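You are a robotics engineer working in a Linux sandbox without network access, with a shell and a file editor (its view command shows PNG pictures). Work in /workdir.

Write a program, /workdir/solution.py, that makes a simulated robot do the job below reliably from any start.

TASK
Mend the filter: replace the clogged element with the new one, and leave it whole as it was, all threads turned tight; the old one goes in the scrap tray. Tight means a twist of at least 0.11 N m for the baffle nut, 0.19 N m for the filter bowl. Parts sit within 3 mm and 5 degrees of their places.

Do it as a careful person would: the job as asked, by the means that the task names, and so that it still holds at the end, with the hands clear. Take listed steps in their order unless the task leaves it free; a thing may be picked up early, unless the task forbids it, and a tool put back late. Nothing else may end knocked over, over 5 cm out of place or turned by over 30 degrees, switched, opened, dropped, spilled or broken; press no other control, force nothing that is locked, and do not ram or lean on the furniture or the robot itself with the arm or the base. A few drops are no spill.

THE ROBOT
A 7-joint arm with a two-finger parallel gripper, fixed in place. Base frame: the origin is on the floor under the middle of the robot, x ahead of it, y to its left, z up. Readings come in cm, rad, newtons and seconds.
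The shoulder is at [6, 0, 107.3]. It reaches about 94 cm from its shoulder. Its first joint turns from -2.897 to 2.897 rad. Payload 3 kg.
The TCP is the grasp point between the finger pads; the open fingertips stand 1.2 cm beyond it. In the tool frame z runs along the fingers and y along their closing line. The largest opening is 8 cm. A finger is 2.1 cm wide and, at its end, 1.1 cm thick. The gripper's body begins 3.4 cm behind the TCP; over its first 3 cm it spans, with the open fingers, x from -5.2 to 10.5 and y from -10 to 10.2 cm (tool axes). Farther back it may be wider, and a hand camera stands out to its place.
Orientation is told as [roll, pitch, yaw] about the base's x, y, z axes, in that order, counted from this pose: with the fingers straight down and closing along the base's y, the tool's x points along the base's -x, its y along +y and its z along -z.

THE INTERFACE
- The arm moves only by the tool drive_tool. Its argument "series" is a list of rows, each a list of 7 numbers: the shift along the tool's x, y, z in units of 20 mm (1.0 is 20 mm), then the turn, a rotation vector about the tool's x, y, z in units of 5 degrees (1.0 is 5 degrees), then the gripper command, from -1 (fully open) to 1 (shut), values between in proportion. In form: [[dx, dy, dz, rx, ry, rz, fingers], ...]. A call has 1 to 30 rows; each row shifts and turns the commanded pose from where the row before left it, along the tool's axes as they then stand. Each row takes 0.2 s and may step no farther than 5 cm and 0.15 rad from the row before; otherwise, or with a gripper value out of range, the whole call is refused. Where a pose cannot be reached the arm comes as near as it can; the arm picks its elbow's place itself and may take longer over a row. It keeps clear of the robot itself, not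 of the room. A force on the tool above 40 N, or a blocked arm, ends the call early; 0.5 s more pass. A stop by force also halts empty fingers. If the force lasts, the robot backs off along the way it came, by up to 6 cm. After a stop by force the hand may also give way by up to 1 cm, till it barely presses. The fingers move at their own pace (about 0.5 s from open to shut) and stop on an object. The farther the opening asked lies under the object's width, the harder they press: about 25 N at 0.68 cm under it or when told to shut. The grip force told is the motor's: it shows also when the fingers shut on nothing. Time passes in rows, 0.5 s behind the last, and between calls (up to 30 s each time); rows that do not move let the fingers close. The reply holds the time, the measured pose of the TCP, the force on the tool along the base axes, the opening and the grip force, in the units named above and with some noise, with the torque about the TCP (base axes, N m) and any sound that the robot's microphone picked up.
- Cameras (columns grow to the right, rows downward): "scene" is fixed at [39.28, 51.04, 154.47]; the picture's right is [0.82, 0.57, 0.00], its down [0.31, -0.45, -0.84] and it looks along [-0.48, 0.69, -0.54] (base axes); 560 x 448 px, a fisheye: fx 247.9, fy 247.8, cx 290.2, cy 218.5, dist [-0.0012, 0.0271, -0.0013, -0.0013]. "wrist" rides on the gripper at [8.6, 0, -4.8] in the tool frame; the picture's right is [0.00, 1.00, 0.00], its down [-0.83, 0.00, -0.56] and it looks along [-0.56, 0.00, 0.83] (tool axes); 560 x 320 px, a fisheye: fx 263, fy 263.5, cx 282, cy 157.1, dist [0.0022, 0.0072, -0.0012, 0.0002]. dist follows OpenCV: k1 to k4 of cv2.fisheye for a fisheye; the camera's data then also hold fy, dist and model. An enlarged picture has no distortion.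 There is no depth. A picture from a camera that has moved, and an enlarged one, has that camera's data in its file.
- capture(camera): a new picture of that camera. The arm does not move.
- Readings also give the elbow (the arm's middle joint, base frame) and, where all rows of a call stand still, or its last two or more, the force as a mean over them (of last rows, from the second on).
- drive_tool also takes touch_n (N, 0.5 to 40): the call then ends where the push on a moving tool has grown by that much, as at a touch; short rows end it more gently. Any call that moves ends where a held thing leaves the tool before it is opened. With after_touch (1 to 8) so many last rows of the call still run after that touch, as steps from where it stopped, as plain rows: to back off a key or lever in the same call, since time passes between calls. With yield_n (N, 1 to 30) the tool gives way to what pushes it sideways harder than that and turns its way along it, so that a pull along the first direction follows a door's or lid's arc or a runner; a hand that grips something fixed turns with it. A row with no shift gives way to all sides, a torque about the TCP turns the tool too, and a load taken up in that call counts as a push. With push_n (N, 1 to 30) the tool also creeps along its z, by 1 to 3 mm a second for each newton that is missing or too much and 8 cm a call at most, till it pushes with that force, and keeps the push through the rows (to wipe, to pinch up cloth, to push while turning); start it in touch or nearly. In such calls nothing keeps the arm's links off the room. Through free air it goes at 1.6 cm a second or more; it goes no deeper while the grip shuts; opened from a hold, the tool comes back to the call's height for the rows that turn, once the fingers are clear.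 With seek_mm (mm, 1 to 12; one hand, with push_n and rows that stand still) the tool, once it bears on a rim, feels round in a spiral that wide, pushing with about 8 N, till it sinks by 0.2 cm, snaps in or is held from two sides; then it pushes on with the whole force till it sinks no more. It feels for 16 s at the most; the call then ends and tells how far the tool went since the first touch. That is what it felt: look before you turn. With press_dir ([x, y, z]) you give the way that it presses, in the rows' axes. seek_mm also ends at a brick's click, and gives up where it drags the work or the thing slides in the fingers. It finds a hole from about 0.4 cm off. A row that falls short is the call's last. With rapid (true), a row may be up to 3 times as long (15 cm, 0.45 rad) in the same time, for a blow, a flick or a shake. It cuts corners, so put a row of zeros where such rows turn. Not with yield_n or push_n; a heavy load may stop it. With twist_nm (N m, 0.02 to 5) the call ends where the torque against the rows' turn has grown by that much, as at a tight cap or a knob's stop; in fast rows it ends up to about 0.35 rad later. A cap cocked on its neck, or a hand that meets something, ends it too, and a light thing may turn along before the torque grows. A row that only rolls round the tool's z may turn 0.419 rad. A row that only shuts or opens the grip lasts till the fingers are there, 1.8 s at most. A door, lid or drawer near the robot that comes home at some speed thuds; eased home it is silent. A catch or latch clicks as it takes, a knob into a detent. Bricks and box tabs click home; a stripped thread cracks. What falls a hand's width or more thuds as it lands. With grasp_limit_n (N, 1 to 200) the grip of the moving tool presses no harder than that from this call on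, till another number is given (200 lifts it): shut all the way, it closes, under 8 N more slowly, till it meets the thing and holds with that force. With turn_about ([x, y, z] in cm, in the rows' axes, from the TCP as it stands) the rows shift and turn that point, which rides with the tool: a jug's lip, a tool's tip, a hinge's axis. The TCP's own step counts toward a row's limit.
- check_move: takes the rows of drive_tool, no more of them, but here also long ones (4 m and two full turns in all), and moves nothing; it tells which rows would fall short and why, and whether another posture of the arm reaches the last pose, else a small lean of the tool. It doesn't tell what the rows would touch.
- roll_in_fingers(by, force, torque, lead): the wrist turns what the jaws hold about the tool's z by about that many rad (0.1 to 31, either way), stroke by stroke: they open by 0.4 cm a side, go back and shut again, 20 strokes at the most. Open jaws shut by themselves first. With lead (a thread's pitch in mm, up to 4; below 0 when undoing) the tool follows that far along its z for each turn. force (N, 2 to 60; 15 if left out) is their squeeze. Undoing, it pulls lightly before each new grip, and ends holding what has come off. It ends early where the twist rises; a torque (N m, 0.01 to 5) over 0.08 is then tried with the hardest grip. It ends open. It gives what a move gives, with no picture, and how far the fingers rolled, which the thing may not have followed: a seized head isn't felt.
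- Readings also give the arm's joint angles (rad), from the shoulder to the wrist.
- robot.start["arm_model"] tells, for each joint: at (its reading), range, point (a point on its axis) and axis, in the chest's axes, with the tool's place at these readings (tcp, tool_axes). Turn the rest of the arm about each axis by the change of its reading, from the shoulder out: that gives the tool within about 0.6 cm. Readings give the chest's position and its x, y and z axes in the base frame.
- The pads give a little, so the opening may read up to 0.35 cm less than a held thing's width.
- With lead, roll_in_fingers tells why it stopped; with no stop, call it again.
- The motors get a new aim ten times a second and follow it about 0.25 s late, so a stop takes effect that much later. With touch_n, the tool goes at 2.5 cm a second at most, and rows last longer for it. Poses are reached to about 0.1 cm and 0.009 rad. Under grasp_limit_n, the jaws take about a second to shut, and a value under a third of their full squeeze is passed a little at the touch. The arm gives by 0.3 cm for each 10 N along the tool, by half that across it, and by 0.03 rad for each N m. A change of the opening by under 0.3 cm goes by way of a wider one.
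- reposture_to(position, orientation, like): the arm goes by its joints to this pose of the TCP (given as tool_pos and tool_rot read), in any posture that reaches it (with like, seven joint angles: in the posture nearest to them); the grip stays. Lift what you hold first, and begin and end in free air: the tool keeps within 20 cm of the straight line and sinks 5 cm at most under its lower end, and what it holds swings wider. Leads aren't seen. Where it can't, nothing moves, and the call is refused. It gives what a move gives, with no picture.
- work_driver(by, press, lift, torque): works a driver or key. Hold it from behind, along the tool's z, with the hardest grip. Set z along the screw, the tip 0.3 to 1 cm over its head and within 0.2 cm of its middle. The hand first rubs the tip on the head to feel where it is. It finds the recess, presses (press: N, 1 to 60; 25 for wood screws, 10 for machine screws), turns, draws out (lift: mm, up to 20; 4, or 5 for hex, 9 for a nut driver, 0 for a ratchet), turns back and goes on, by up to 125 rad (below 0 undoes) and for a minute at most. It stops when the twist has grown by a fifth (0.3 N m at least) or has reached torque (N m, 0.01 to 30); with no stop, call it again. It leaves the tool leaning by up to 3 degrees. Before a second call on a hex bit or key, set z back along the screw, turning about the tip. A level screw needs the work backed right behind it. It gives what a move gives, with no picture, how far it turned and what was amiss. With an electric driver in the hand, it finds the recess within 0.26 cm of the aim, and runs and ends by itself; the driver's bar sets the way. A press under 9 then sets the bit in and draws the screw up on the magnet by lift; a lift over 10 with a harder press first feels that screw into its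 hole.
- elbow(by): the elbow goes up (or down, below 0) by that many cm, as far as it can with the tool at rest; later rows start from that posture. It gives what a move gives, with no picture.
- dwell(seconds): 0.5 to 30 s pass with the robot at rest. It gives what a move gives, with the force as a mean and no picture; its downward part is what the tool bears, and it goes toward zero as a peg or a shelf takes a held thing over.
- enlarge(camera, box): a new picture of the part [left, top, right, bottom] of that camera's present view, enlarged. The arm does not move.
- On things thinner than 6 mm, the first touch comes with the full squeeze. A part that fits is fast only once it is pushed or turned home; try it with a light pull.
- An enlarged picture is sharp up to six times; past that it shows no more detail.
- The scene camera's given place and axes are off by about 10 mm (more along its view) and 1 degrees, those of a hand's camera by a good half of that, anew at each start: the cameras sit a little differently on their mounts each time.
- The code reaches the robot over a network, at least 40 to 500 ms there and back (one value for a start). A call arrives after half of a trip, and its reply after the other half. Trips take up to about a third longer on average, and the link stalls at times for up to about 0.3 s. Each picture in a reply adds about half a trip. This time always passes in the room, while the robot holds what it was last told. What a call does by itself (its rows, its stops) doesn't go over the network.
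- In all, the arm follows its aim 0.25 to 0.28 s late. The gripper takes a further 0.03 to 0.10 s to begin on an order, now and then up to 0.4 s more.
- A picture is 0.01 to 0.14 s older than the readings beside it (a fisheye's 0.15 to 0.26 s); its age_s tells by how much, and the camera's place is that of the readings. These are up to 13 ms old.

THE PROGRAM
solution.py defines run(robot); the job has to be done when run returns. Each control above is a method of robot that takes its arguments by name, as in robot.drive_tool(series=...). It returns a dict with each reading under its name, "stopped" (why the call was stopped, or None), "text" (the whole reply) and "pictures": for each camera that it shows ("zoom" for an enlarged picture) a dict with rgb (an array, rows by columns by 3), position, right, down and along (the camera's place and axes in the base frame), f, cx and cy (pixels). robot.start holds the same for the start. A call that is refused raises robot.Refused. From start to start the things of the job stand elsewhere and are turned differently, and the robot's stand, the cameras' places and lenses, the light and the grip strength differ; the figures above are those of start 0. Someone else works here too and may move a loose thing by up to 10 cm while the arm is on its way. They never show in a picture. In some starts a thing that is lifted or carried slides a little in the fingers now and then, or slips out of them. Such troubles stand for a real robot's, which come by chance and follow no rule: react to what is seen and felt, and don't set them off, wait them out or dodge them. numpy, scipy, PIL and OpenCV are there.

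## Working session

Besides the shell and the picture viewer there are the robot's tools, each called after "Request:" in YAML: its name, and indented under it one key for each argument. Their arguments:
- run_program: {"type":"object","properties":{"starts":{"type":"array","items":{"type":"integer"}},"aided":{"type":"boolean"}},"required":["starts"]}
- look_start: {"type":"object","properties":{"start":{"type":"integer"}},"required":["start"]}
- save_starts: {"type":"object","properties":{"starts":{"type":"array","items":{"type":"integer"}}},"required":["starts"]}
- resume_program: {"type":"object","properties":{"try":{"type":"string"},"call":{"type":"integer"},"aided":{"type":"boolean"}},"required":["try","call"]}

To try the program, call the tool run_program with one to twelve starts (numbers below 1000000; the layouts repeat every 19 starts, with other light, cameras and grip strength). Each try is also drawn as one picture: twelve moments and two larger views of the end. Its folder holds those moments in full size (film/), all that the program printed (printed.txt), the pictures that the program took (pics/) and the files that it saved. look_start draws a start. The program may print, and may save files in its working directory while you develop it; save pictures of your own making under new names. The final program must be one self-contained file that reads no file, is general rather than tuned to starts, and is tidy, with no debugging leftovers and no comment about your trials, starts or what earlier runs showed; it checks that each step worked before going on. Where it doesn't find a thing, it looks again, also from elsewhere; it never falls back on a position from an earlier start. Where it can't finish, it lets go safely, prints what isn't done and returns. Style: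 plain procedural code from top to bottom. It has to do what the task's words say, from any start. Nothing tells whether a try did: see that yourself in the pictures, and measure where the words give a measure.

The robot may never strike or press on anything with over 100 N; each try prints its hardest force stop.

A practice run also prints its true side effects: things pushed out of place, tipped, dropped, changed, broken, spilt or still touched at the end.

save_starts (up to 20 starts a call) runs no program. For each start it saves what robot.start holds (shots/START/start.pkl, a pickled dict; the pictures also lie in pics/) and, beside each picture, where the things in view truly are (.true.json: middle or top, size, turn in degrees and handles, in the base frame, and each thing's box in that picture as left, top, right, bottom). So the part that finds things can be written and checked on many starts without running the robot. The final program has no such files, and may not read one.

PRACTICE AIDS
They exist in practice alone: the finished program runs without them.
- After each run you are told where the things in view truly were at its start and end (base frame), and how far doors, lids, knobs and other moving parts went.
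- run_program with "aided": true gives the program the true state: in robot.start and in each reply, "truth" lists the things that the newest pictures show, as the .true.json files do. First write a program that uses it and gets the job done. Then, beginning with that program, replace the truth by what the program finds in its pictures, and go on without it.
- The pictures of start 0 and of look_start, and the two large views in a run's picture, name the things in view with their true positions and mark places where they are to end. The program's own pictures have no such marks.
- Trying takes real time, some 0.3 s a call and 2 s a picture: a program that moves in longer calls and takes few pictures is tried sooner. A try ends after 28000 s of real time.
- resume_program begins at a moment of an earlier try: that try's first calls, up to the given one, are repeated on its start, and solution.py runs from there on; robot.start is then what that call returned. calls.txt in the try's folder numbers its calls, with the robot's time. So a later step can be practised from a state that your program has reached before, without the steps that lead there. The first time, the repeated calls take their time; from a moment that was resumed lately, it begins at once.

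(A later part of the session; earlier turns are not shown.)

Request:
run_program:
  starts: [141,142,143,144,145,146,147,148,149,150,151,152]

```text
start 141: the program ran to its end; ended at 785 s after 510 calls; force stops 0; side effects: none; picture: runs/037_start141/film.png
truly, at the start (base frame, cm): new element middle [28.0, 70.6, 76.0], turned 136.0 degrees; baffle nut middle [38.2, 59.4, 84.5], turned -45.0 degrees; filter bowl middle [38.2, 59.4, 84.2], turned -45.0 degrees; clogged element middle [38.2, 59.4, 81.6], turned -45.0 degrees; scrap tray top [58.0, 41.0, 74.5], turned -45.0 degrees
truly, at the end (base frame, cm): new element middle [38.2, 59.4, 81.6], turned 135.0 degrees; baffle nut middle [38.2, 59.4, 84.5], turned 64.0 degrees; filter bowl middle [38.2, 59.4, 84.2], turned 166.0 degrees; clogged element middle [58.0, 41.0, 76.5], turned -45.0 degrees; scrap tray top [58.0, 41.0, 74.5], turned -45.0 degrees; scrap tray middle [58.0, 41.0, 75.5], turned -45.0 degrees; leaflet middle [60.6, 77.6, 87.3], turned -57.0 degrees
The filter is mended.

start 142: the program ran to its end; ended at 900 s after 521 calls; force stops 0; side effects: none; picture: runs/037_start142/film.png
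truly, at the start (base frame, cm): new element middle [32.8, 68.5, 76.0], turned 131.0 degrees; baffle nut middle [41.7, 55.9, 84.5], turned -45.0 degrees; filter bowl middle [41.7, 55.9, 84.2], turned -45.0 degrees; clogged element middle [41.7, 55.9, 81.6], turned -45.0 degrees; scrap tray top [61.5, 37.5, 74.5], turned -45.0 degrees
truly, at the end (base frame, cm): new element middle [41.7, 55.9, 81.6], turned 130.0 degrees; baffle nut middle [41.7, 55.9, 84.5], turned 59.0 degrees; filter bowl middle [41.7, 55.9, 84.2], turned 173.0 degrees; clogged element middle [61.5, 37.5, 76.5], turned -45.0 degrees; scrap tray top [61.5, 37.5, 74.5], turned -45.0 degrees; scrap tray middle [61.5, 37.5, 75.5], turned -45.0 degrees
The filter is mended.

start 143: the program ran to its end; ended at 805 s after 554 calls; force stops 0; side effects: none; picture: runs/037_start143/film.png
truly, at the start (base frame, cm): new element middle [19.7, 61.8, 76.0], turned 95.0 degrees; baffle nut middle [41.7, 62.9, 84.5], turned -45.0 degrees; filter bowl middle [41.7, 62.9, 84.2], turned -45.0 degrees; clogged element middle [41.7, 62.9, 81.6], turned -45.0 degrees; scrap tray top [61.5, 44.5, 74.5], turned -45.0 degrees
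truly, at the end (base frame, cm): new element middle [41.7, 63.0, 81.6], turned 93.0 degrees; baffle nut middle [41.7, 62.9, 84.5], turned -50.0 degrees; filter bowl middle [41.7, 62.9, 84.2], turned 166.0 degrees; clogged element middle [61.5, 44.7, 76.5], turned -45.0 degrees; scrap tray top [61.5, 44.5, 74.5], turned -45.0 degrees; scrap tray middle [61.5, 44.5, 75.5], turned -45.0 degrees; leaflet middle [68.4, 74.2, 87.3], turned -37.0 degrees
The filter is mended.

start 144: the program ran to its end; ended at 775 s after 516 calls; force stops 0; side effects: none; picture: runs/037_start144/film.png
truly, at the start (base frame, cm): new element middle [35.7, 47.8, 76.0], turned 178.0 degrees; baffle nut middle [45.2, 52.3, 84.5], turned -45.0 degrees; filter bowl middle [45.2, 52.3, 84.2], turned -45.0 degrees; clogged element middle [45.2, 52.3, 81.6], turned -45.0 degrees; scrap tray top [65.0, 34.0, 74.5], turned -45.0 degrees
truly, at the end (base frame, cm): new element middle [45.3, 52.3, 81.6], turned 178.0 degrees; baffle nut middle [45.2, 52.3, 84.5], turned -164.0 degrees; filter bowl middle [45.2, 52.3, 84.2], turned 173.0 degrees; clogged element middle [65.1, 34.1, 76.5], turned -45.0 degrees; scrap tray top [65.0, 34.0, 74.5], turned -45.0 degrees; scrap tray middle [65.0, 34.0, 75.5], turned -45.0 degrees
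The filter is mended.

start 145: the program ran to its end; ended at 802 s after 522 calls; force stops 0; side effects: none; picture: runs/037_start145/film.png
truly, at the start (base frame, cm): new element middle [55.7, 61.2, 76.0], turned 10.0 degrees; baffle nut middle [48.8, 48.8, 84.5], turned -45.0 degrees; filter bowl middle [48.8, 48.8, 84.2], turned -45.0 degrees; clogged element middle [48.8, 48.8, 81.6], turned -45.0 degrees; scrap tray top [68.6, 30.4, 74.5], turned -45.0 degrees
truly, at the end (base frame, cm): new element middle [48.7, 48.8, 81.6], turned 10.0 degrees; baffle nut middle [48.8, 48.8, 84.5], turned -126.0 degrees; filter bowl middle [48.8, 48.8, 84.2], turned 148.0 degrees; clogged element middle [68.6, 30.4, 76.5], turned -45.0 degrees; scrap tray top [68.6, 30.4, 74.5], turned -45.0 degrees; scrap tray middle [68.6, 30.4, 75.5], turned -45.0 degrees; leaflet middle [77.3, 65.2, 87.3], turned -55.0 degrees
The filter is mended.

start 146: the program ran to its end; ended at 978 s after 524 calls; force stops 0; side effects: none; picture: runs/037_start146/film.png
truly, at the start (base frame, cm): new element middle [40.8, 58.9, 76.0], turned 87.0 degrees; baffle nut middle [41.7, 48.8, 84.5], turned -45.0 degrees; filter bowl middle [41.7, 48.8, 84.2], turned -45.0 degrees; clogged element middle [41.7, 48.8, 81.6], turned -45.0 degrees; scrap tray top [61.5, 30.4, 74.5], turned -45.0 degrees
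truly, at the end (base frame, cm): new element middle [41.8, 48.8, 81.6], turned 85.0 degrees; baffle nut middle [41.7, 48.8, 84.5], turned -125.0 degrees; filter bowl middle [41.7, 48.8, 84.2], turned 135.0 degrees; clogged element middle [61.6, 30.5, 76.5], turned -45.0 degrees; scrap tray top [61.5, 30.4, 74.5], turned -45.0 degrees; scrap tray middle [61.5, 30.4, 75.5], turned -45.0 degrees
The filter is mended.

start 147: the program ran to its end; ended at 863 s after 569 calls; force stops 0; side effects: none; picture: runs/037_start147/film.png
truly, at the start (base frame, cm): new element middle [30.1, 68.9, 76.0], turned -9.0 degrees; baffle nut middle [45.3, 52.3, 84.5], turned -45.0 degrees; filter bowl middle [45.3, 52.3, 84.2], turned -45.0 degrees; clogged element middle [45.3, 52.3, 81.6], turned -45.0 degrees; scrap tray top [65.1, 33.9, 74.5], turned -45.0 degrees; scrap tray middle [65.1, 33.9, 75.5], turned -45.0 degrees
truly, at the end (base frame, cm): new element middle [45.3, 52.3, 81.6], turned -9.0 degrees; baffle nut middle [45.3, 52.3, 84.5], turned 63.0 degrees; filter bowl middle [45.3, 52.3, 84.2], turned 167.0 degrees; clogged element middle [64.8, 32.8, 75.9], turned 37.0 degrees; scrap tray top [65.1, 33.9, 74.5], turned -45.0 degrees; scrap tray middle [65.1, 33.9, 75.5], turned -45.0 degrees; leaflet middle [70.7, 60.8, 87.3], turned -36.0 degrees
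clogged element: the clogged element slipped out of the fingers
The filter is mended.

start 148: the program ran to its end; ended at 818 s after 507 calls; force stops 0; side effects: none; picture: runs/037_start148/film.png
truly, at the start (base frame, cm): new element middle [23.1, 72.7, 76.0], turned -103.0 degrees; baffle nut middle [34.6, 55.9, 84.5], turned -45.0 degrees; filter bowl middle [34.6, 55.9, 84.2], turned -45.0 degrees; clogged element middle [34.6, 55.9, 81.6], turned -45.0 degrees; scrap tray top [54.4, 37.5, 74.5], turned -45.0 degrees; scrap tray middle [54.4, 37.5, 75.5], turned -45.0 degrees
truly, at the end (base frame, cm): new element middle [34.6, 55.9, 81.6], turned -104.0 degrees; baffle nut middle [34.6, 55.9, 84.5], turned 72.0 degrees; filter bowl middle [34.6, 55.9, 84.2], turned 169.0 degrees; clogged element middle [54.3, 37.6, 76.5], turned -45.0 degrees; scrap tray top [54.4, 37.5, 74.5], turned -45.0 degrees; scrap tray middle [54.4, 37.5, 75.5], turned -45.0 degrees; leaflet middle [54.6, 75.0, 87.3], turned -59.0 degrees
The filter is mended.

start 149: the program ran to its end; ended at 877 s after 570 calls; force stops 0; side effects: none; picture: runs/037_start149/film.png
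truly, at the start (base frame, cm): new element middle [35.8, 81.9, 76.0], turned -84.0 degrees; baffle nut middle [41.7, 62.9, 84.5], turned -45.0 degrees; filter bowl middle [41.7, 62.9, 84.2], turned -45.0 degrees; clogged element middle [41.7, 62.9, 81.6], turned -45.0 degrees; scrap tray top [61.5, 44.6, 74.5], turned -45.0 degrees
truly, at the end (base frame, cm): new element middle [41.7, 62.9, 81.6], turned -84.0 degrees; baffle nut middle [41.7, 62.9, 84.5], turned -132.0 degrees; filter bowl middle [41.7, 62.9, 84.2], turned 167.0 degrees; clogged element middle [61.6, 44.5, 76.5], turned -45.0 degrees; scrap tray top [61.5, 44.6, 74.5], turned -45.0 degrees; scrap tray middle [61.5, 44.6, 75.5], turned -45.0 degrees; leaflet middle [74.9, 83.6, 87.3], turned -41.0 degrees
baffle nut: the baffle nut slipped out of the fingers
The filter is mended.

start 150: the program ran to its end; ended at 807 s after 498 calls; force stops 0; side effects: none; picture: runs/037_start150/film.png
truly, at the start (base frame, cm): new element middle [43.3, 71.3, 76.0], turned 143.0 degrees; baffle nut middle [48.8, 55.9, 84.5], turned -45.0 degrees; filter bowl middle [48.8, 55.9, 84.2], turned -45.0 degrees; clogged element middle [48.8, 55.9, 81.6], turned -45.0 degrees; scrap tray top [68.6, 37.5, 74.5], turned -45.0 degrees
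truly, at the end (base frame, cm): new element middle [48.8, 55.8, 81.6], turned 143.0 degrees; baffle nut middle [48.8, 55.9, 84.5], turned 179.0 degrees; filter bowl middle [48.8, 55.9, 84.2], turned 168.0 degrees; clogged element middle [68.6, 37.6, 76.5], turned -45.0 degrees; scrap tray top [68.6, 37.5, 74.5], turned -45.0 degrees; scrap tray middle [68.6, 37.5, 75.5], turned -45.0 degrees; leaflet middle [76.0, 72.9, 87.3], turned -29.0 degrees
The filter is mended.

start 151: the program ran to its end; ended at 825 s after 512 calls; force stops 0; side effects: none; picture: runs/037_start151/film.png
truly, at the start (base frame, cm): new element middle [20.0, 55.7, 76.0], turned 38.0 degrees; baffle nut middle [41.7, 48.8, 84.5], turned -45.0 degrees; filter bowl middle [41.7, 48.8, 84.2], turned -45.0 degrees; clogged element middle [41.7, 48.8, 81.6], turned -45.0 degrees; scrap tray top [61.5, 30.4, 74.5], turned -45.0 degrees
truly, at the end (base frame, cm): new element middle [41.7, 48.8, 81.6], turned 46.0 degrees; baffle nut middle [41.7, 48.8, 84.5], turned 138.0 degrees; filter bowl middle [41.7, 48.8, 84.2], turned 177.0 degrees; clogged element middle [61.6, 30.5, 76.5], turned -46.0 degrees; scrap tray top [61.5, 30.4, 74.5], turned -45.0 degrees; scrap tray middle [61.5, 30.4, 75.5], turned -45.0 degrees
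The filter is mended.

start 152: the program ran to its end; ended at 790 s after 513 calls; force stops 0; side effects: none; picture: runs/037_start152/film.png
truly, at the start (base frame, cm): new element middle [27.7, 70.8, 76.0], turned 81.0 degrees; baffle nut middle [38.2, 59.4, 84.5], turned -45.0 degrees; filter bowl middle [38.2, 59.4, 84.2], turned -45.0 degrees; clogged element middle [38.2, 59.4, 81.6], turned -45.0 degrees; scrap tray top [58.0, 41.0, 74.5], turned -45.0 degrees
truly, at the end (base frame, cm): new element middle [38.2, 59.4, 81.6], turned 81.0 degrees; baffle nut middle [38.2, 59.4, 84.5], turned 64.0 degrees; filter bowl middle [38.2, 59.4, 84.2], turned 166.0 degrees; clogged element middle [58.2, 40.9, 76.5], turned -45.0 degrees; scrap tray top [58.0, 41.0, 74.5], turned -45.0 degrees; scrap tray middle [58.0, 41.0, 75.5], turned -45.0 degrees; leaflet middle [61.7, 66.1, 87.3], turned -51.0 degrees
The filter is mended.
```

View /workdir/runs/037_start147/film.png

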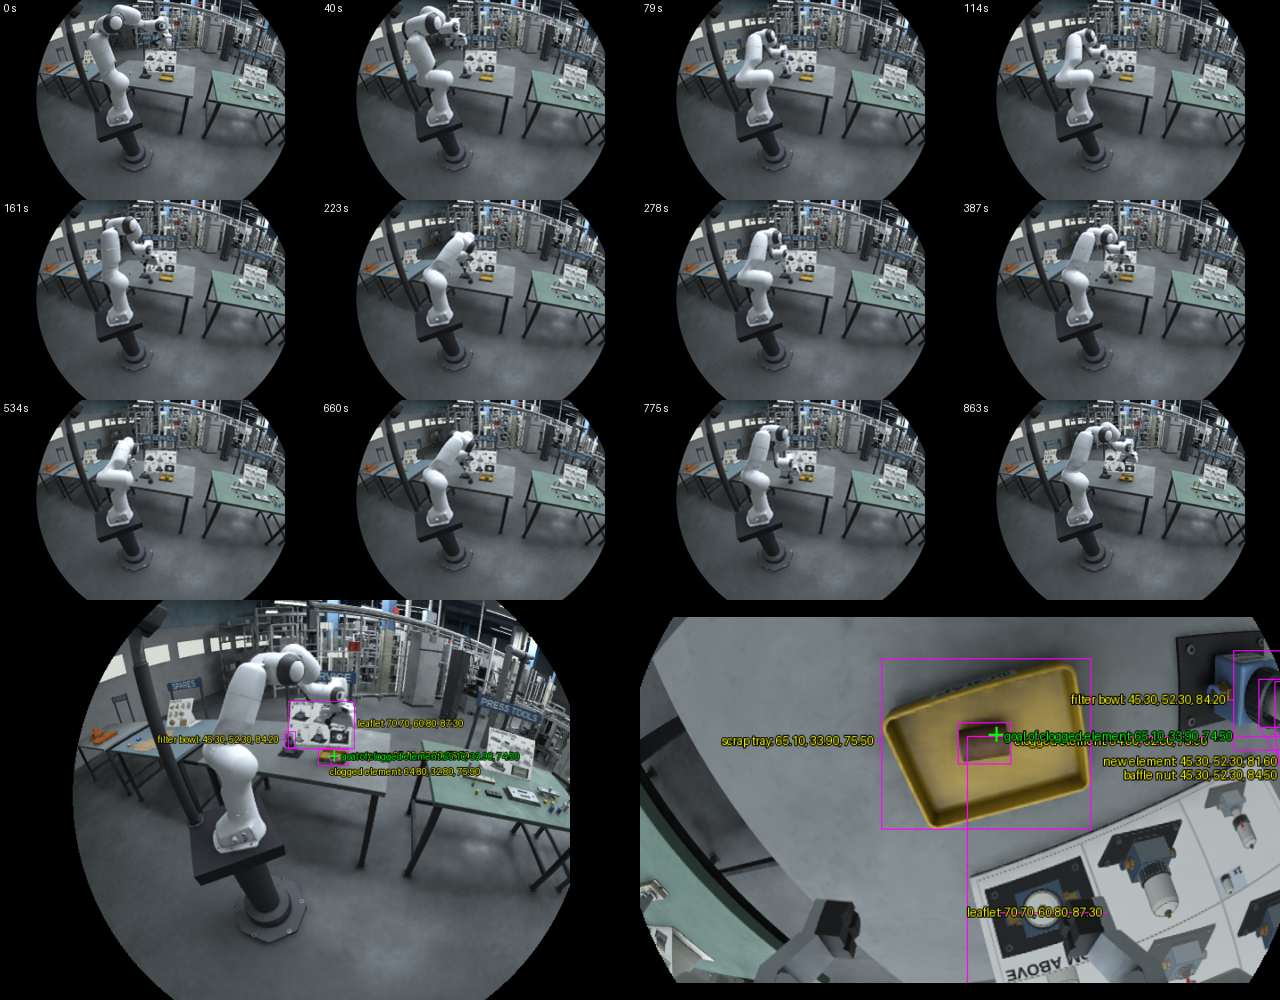

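View /workdir/runs/037_start149/film.png

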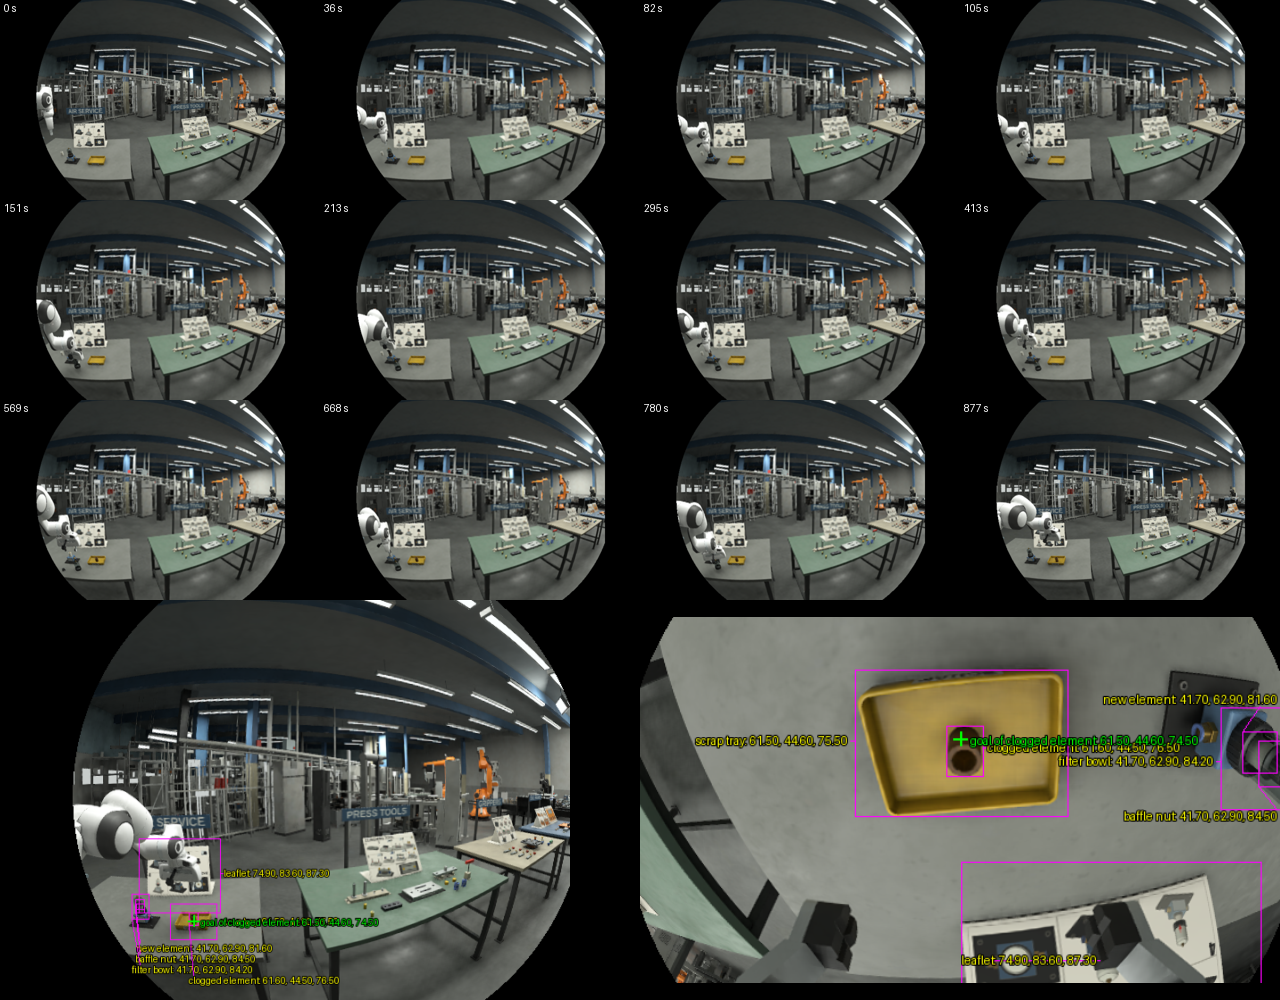

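```bash
cd /workdir; ls runs/037_start147; tail -40 runs/037_start147/calls.txt | cut -c1-200
```

```text
calls.txt
film
film.png
pics
printed.txt
solution.py
530 812.0 s drive_tool
531 812.9 s drive_tool
532 814.3 s drive_tool
533 818.1 s drive_tool
534 819.8 s drive_tool
535 822.6 s drive_tool
536 823.5 s drive_tool
537 824.9 s drive_tool
538 828.8 s drive_tool
539 830.2 s drive_tool
540 833.0 s drive_tool
541 833.9 s drive_tool
542 835.3 s drive_tool
543 838.3 s drive_tool
544 839.8 s drive_tool
545 840.8 s drive_tool
546 841.6 s drive_tool
547 843.1 s drive_tool
548 843.9 s drive_tool
549 844.8 s drive_tool
550 845.6 s drive_tool
551 846.4 s drive_tool
552 847.3 s drive_tool
553 848.1 s drive_tool
554 849.0 s drive_tool
555 850.4 s drive_tool
556 851.5 s drive_tool
557 851.6 s check_move
558 852.5 s drive_tool
559 855.1 s drive_tool
560 855.9 s drive_tool
561 856.0 s capture
562 857.4 s drive_tool
563 857.5 s check_move
564 858.4 s drive_tool
565 859.2 s drive_tool
566 860.3 s drive_tool
567 860.4 s capture
568 862.3 s drive_tool
569 863.2 s drive_tool
```

Request:
run_program:
  starts: [153,154,155,156,157,158,159,160,161,162,163,164]

```text
start 153: the program ran to its end; ended at 801 s after 503 calls; force stops 0; side effects: none; picture: runs/038_start153/film.png
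truly, at the start (base frame, cm): new element middle [82.6, 12.9, 76.0], turned -36.0 degrees; baffle nut middle [69.0, 10.0, 84.5], turned -90.0 degrees; filter bowl middle [69.0, 10.0, 84.2], turned -90.0 degrees; clogged element middle [69.0, 10.0, 81.6], turned -90.0 degrees; scrap tray top [70.0, -17.0, 74.5], turned -90.0 degrees
truly, at the end (base frame, cm): new element middle [69.0, 10.0, 81.6], turned -37.0 degrees; baffle nut middle [69.0, 10.0, 84.5], turned -170.0 degrees; filter bowl middle [69.0, 10.0, 84.2], turned 100.0 degrees; clogged element middle [70.0, -17.0, 76.5], turned -91.0 degrees; scrap tray top [70.0, -17.0, 74.5], turned -90.0 degrees; scrap tray middle [70.0, -17.0, 75.5], turned -90.0 degrees
The filter is mended.

start 154: the program ran to its end; ended at 934 s after 508 calls; force stops 0; side effects: none; picture: runs/038_start154/film.png
truly, at the start (base frame, cm): new element middle [43.3, 54.8, 76.0], turned 174.0 degrees; baffle nut middle [55.9, 55.9, 84.5], turned -45.0 degrees; filter bowl middle [55.9, 55.9, 84.2], turned -45.0 degrees; clogged element middle [55.9, 55.9, 81.6], turned -45.0 degrees; scrap tray top [75.7, 37.5, 74.5], turned -45.0 degrees
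truly, at the end (base frame, cm): new element middle [55.9, 55.8, 81.6], turned 174.0 degrees; baffle nut middle [55.9, 55.9, 84.5], turned -159.0 degrees; filter bowl middle [55.9, 55.9, 84.2], turned 166.0 degrees; clogged element middle [75.7, 37.5, 76.5], turned -45.0 degrees; scrap tray top [75.7, 37.5, 74.5], turned -45.0 degrees; scrap tray middle [75.7, 37.5, 75.5], turned -45.0 degrees; leaflet middle [70.0, 75.2, 87.3], turned -33.0 degrees
The filter is mended.

start 155: the program ran to its end; ended at 764 s after 500 calls; force stops 0; side effects: none; picture: runs/038_start155/film.png
truly, at the start (base frame, cm): new element middle [30.9, 56.3, 76.0], turned -117.0 degrees; baffle nut middle [45.2, 52.3, 84.5], turned -45.0 degrees; filter bowl middle [45.2, 52.3, 84.2], turned -45.0 degrees; clogged element middle [45.2, 52.3, 81.6], turned -45.0 degrees; scrap tray top [65.0, 34.0, 74.5], turned -45.0 degrees
truly, at the end (base frame, cm): new element middle [45.2, 52.4, 81.6], turned -116.0 degrees; baffle nut middle [45.2, 52.3, 84.5], turned -176.0 degrees; filter bowl middle [45.2, 52.3, 84.2], turned 168.0 degrees; clogged element middle [65.1, 34.0, 76.5], turned -57.0 degrees; scrap tray top [65.0, 34.0, 74.5], turned -45.0 degrees; scrap tray middle [65.0, 34.0, 75.5], turned -45.0 degrees
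The filter is mended.

start 156: the program ran to its end; ended at 794 s after 508 calls; force stops 0; side effects: none; picture: runs/038_start156/film.png
truly, at the start (base frame, cm): new element middle [26.1, 59.8, 76.0], turned 136.0 degrees; baffle nut middle [48.8, 55.9, 84.5], turned -45.0 degrees; filter bowl middle [48.8, 55.9, 84.2], turned -45.0 degrees; clogged element middle [48.8, 55.9, 81.6], turned -45.0 degrees; scrap tray top [68.6, 37.5, 74.5], turned -45.0 degrees
truly, at the end (base frame, cm): new element middle [48.8, 55.8, 81.6], turned 134.0 degrees; baffle nut middle [48.8, 55.9, 84.5], turned -163.0 degrees; filter bowl middle [48.8, 55.9, 84.2], turned 171.0 degrees; clogged element middle [68.5, 37.5, 76.5], turned -45.0 degrees; scrap tray top [68.6, 37.5, 74.5], turned -45.0 degrees; scrap tray middle [68.6, 37.5, 75.5], turned -45.0 degrees
The filter is mended.

start 157: the program ran to its end; ended at 991 s after 553 calls; force stops 0; side effects: none; picture: runs/038_start157/film.png
truly, at the start (base frame, cm): new element middle [35.7, 59.8, 76.0], turned -95.0 degrees; baffle nut middle [45.2, 66.5, 84.5], turned -45.0 degrees; filter bowl middle [45.2, 66.5, 84.2], turned -45.0 degrees; clogged element middle [45.2, 66.5, 81.6], turned -45.0 degrees; scrap tray top [65.0, 48.1, 74.5], turned -45.0 degrees
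truly, at the end (base frame, cm): new element middle [45.2, 66.5, 81.6], turned -94.0 degrees; baffle nut middle [45.2, 66.5, 84.5], turned -161.0 degrees; filter bowl middle [45.2, 66.5, 84.2], turned 169.0 degrees; clogged element middle [65.1, 48.2, 76.5], turned -45.0 degrees; scrap tray top [65.0, 48.1, 74.5], turned -45.0 degrees; scrap tray middle [65.0, 48.1, 75.5], turned -45.0 degrees
baffle nut: the baffle nut slipped out of the fingers
The filter is mended.

start 158: the program ran to its end; ended at 786 s after 512 calls; force stops 0; side effects: none; picture: runs/038_start158/film.png
truly, at the start (base frame, cm): new element middle [43.0, 70.0, 76.0], turned -25.0 degrees; baffle nut middle [52.3, 52.3, 84.5], turned -45.0 degrees; filter bowl middle [52.3, 52.3, 84.2], turned -45.0 degrees; clogged element middle [52.3, 52.3, 81.6], turned -45.0 degrees; scrap tray top [72.1, 33.9, 74.5], turned -45.0 degrees
truly, at the end (base frame, cm): new element middle [52.3, 52.3, 81.6], turned -25.0 degrees; baffle nut middle [52.3, 52.3, 84.5], turned 77.0 degrees; filter bowl middle [52.3, 52.3, 84.2], turned 172.0 degrees; clogged element middle [72.2, 34.0, 76.5], turned -45.0 degrees; scrap tray top [72.1, 33.9, 74.5], turned -45.0 degrees; scrap tray middle [72.1, 33.9, 75.5], turned -45.0 degrees; leaflet middle [87.1, 72.2, 87.3], turned -50.0 degrees
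The filter is mended.

start 159: the program ran to its end; ended at 874 s after 521 calls; force stops 0; side effects: none; picture: runs/038_start159/film.png
truly, at the start (base frame, cm): new element middle [26.3, 81.5, 76.0], turned -25.0 degrees; baffle nut middle [34.6, 55.9, 84.5], turned -45.0 degrees; filter bowl middle [34.6, 55.9, 84.2], turned -45.0 degrees; clogged element middle [34.6, 55.9, 81.6], turned -45.0 degrees; scrap tray top [54.4, 37.5, 74.5], turned -45.0 degrees
truly, at the end (base frame, cm): new element middle [34.6, 55.8, 81.6], turned -25.0 degrees; baffle nut middle [34.6, 55.9, 84.5], turned 80.0 degrees; filter bowl middle [34.6, 55.9, 84.2], turned 169.0 degrees; clogged element middle [54.3, 37.4, 76.5], turned -45.0 degrees; scrap tray top [54.4, 37.5, 74.5], turned -45.0 degrees; scrap tray middle [54.4, 37.5, 75.5], turned -45.0 degrees
The filter is mended.

start 160: the program ran to its end; ended at 815 s after 509 calls; force stops 0; side effects: none; picture: runs/038_start160/film.png
truly, at the start (base frame, cm): new element middle [27.9, 70.6, 76.0], turned 136.0 degrees; baffle nut middle [38.2, 59.4, 84.5], turned -45.0 degrees; filter bowl middle [38.2, 59.4, 84.2], turned -45.0 degrees; clogged element middle [38.2, 59.4, 81.6], turned -45.0 degrees; scrap tray top [58.0, 41.0, 74.5], turned -45.0 degrees; scrap tray middle [58.0, 41.0, 75.5], turned -45.0 degrees
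truly, at the end (base frame, cm): new element middle [38.2, 59.4, 81.6], turned 135.0 degrees; baffle nut middle [38.2, 59.4, 84.5], turned 61.0 degrees; filter bowl middle [38.2, 59.4, 84.2], turned 168.0 degrees; clogged element middle [58.0, 41.1, 76.5], turned -45.0 degrees; scrap tray top [58.0, 41.0, 74.5], turned -45.0 degrees; scrap tray middle [58.0, 41.0, 75.5], turned -45.0 degrees; leaflet middle [60.6, 77.6, 87.3], turned -57.0 degrees
The filter is mended.

start 161: the program ran to its end; ended at 771 s after 521 calls; force stops 0; side effects: none; picture: runs/038_start161/film.png
truly, at the start (base frame, cm): new element middle [32.8, 68.5, 76.0], turned 131.0 degrees; baffle nut middle [41.7, 55.9, 84.5], turned -45.0 degrees; filter bowl middle [41.7, 55.9, 84.2], turned -45.0 degrees; clogged element middle [41.7, 55.9, 81.6], turned -45.0 degrees; scrap tray top [61.5, 37.5, 74.5], turned -45.0 degrees
truly, at the end (base frame, cm): new element middle [41.7, 55.9, 81.6], turned 131.0 degrees; baffle nut middle [41.7, 55.9, 84.5], turned 73.0 degrees; filter bowl middle [41.7, 55.9, 84.2], turned 170.0 degrees; clogged element middle [61.6, 37.4, 76.5], turned -45.0 degrees; scrap tray top [61.5, 37.5, 74.5], turned -45.0 degrees; scrap tray middle [61.5, 37.5, 75.5], turned -45.0 degrees
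The filter is mended.

start 162: the program ran to its end; ended at 836 s after 500 calls; force stops 0; side effects: none; picture: runs/038_start162/film.png
truly, at the start (base frame, cm): new element middle [19.7, 61.8, 76.0], turned 95.0 degrees; baffle nut middle [41.7, 62.9, 84.5], turned -45.0 degrees; filter bowl middle [41.7, 62.9, 84.2], turned -45.0 degrees; clogged element middle [41.7, 62.9, 81.6], turned -45.0 degrees; scrap tray top [61.5, 44.5, 74.5], turned -45.0 degrees
truly, at the end (base frame, cm): new element middle [41.7, 63.0, 81.6], turned 95.0 degrees; baffle nut middle [41.7, 62.9, 84.5], turned 61.0 degrees; filter bowl middle [41.7, 62.9, 84.2], turned 167.0 degrees; clogged element middle [61.7, 44.5, 76.5], turned -45.0 degrees; scrap tray top [61.5, 44.5, 74.5], turned -45.0 degrees; scrap tray middle [61.5, 44.5, 75.5], turned -45.0 degrees; leaflet middle [68.4, 74.2, 87.3], turned -37.0 degrees
The filter is mended.

start 163: the program ran to its end; ended at 1070 s after 593 calls; force stops 0; side effects: none; picture: runs/038_start163/film.png
truly, at the start (base frame, cm): new element middle [35.8, 47.8, 76.0], turned 178.0 degrees; baffle nut middle [45.3, 52.3, 84.5], turned -45.0 degrees; filter bowl middle [45.3, 52.3, 84.2], turned -45.0 degrees; clogged element middle [45.3, 52.3, 81.6], turned -45.0 degrees; scrap tray top [65.1, 33.9, 74.5], turned -45.0 degrees; scrap tray middle [65.1, 33.9, 75.5], turned -45.0 degrees
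truly, at the end (base frame, cm): new element middle [45.2, 52.3, 81.6], turned 178.0 degrees; baffle nut middle [45.3, 52.3, 84.5], turned 150.0 degrees; filter bowl middle [45.3, 52.3, 84.2], turned 162.0 degrees; clogged element middle [65.1, 34.1, 76.5], turned -46.0 degrees; scrap tray top [65.1, 33.9, 74.5], turned -45.0 degrees; scrap tray middle [65.1, 33.9, 75.5], turned -45.0 degrees
baffle nut: the baffle nut slipped out of the fingers
The filter is mended.

start 164: the program ran to its end; ended at 894 s after 525 calls; force stops 0; side effects: none; picture: runs/038_start164/film.png
truly, at the start (base frame, cm): new element middle [55.7, 61.2, 76.0], turned 10.0 degrees; baffle nut middle [48.8, 48.8, 84.5], turned -45.0 degrees; filter bowl middle [48.8, 48.8, 84.2], turned -45.0 degrees; clogged element middle [48.8, 48.8, 81.6], turned -45.0 degrees; scrap tray top [68.6, 30.4, 74.5], turned -45.0 degrees
truly, at the end (base frame, cm): new element middle [48.7, 48.8, 81.6], turned 9.0 degrees; baffle nut middle [48.8, 48.8, 84.5], turned -133.0 degrees; filter bowl middle [48.8, 48.8, 84.2], turned 143.0 degrees; clogged element middle [68.6, 30.5, 76.5], turned -45.0 degrees; scrap tray top [68.6, 30.4, 74.5], turned -45.0 degrees; scrap tray middle [68.6, 30.4, 75.5], turned -45.0 degrees; leaflet middle [77.3, 65.2, 87.3], turned -55.0 degrees
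The filter is mended.
```

```bash
cd /workdir; cmp solution.py runs/038_start163/solution.py && cmp solution.py runs/037_start141/solution.py && echo same; cat runs/03[78]_start*/printed.txt | sort | uniq -c; tail -15 solution.py
```

```text
same
     24 The filter is mended.
      3 baffle nut: the baffle nut slipped out of the fingers
      1 clogged element: the clogged element slipped out of the fingers

def run(robot):
    note(robot.start)
    lens = robot.start["pictures"]["wrist"]
    camera_axes = Rotation.from_matrix([lens["right"], lens["down"], lens["along"]]).as_matrix()
    arm.update(aim=(arm["point"], arm["axes"]), opening=8.0, held=None, lens=lens,
               mount=((lens["position"] - arm["point"]) @ arm["axes"], camera_axes @ arm["axes"]))
    shade = np.log(lens["rgb"].reshape(-1, 3).astype(np.float32) + 10)
    arm["grey"] = np.median(shade - shade.mean(1, keepdims=True), axis=0)
    room.update(fitted={OLD, NUT, BOWL}, parts={})
    try:
        left = mend(robot)
    except (Setback, robot.Refused) as trouble:
        left = [f"the rest of the job ({trouble})"]
    print("Not done: " + "; ".join(left) if left else "The filter is mended.")
```

View /workdir/runs/038_start163/film.png

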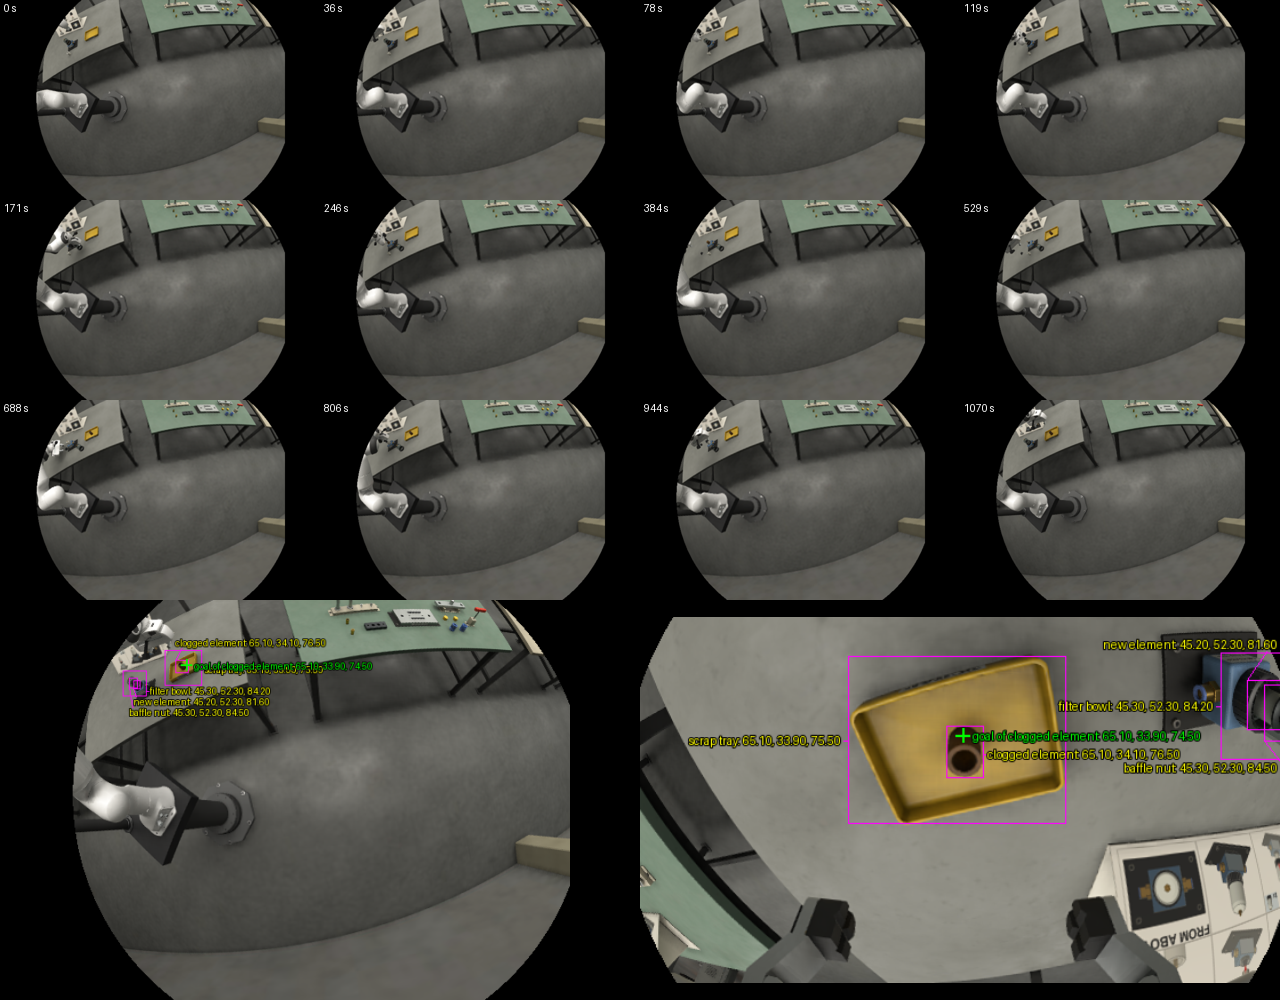

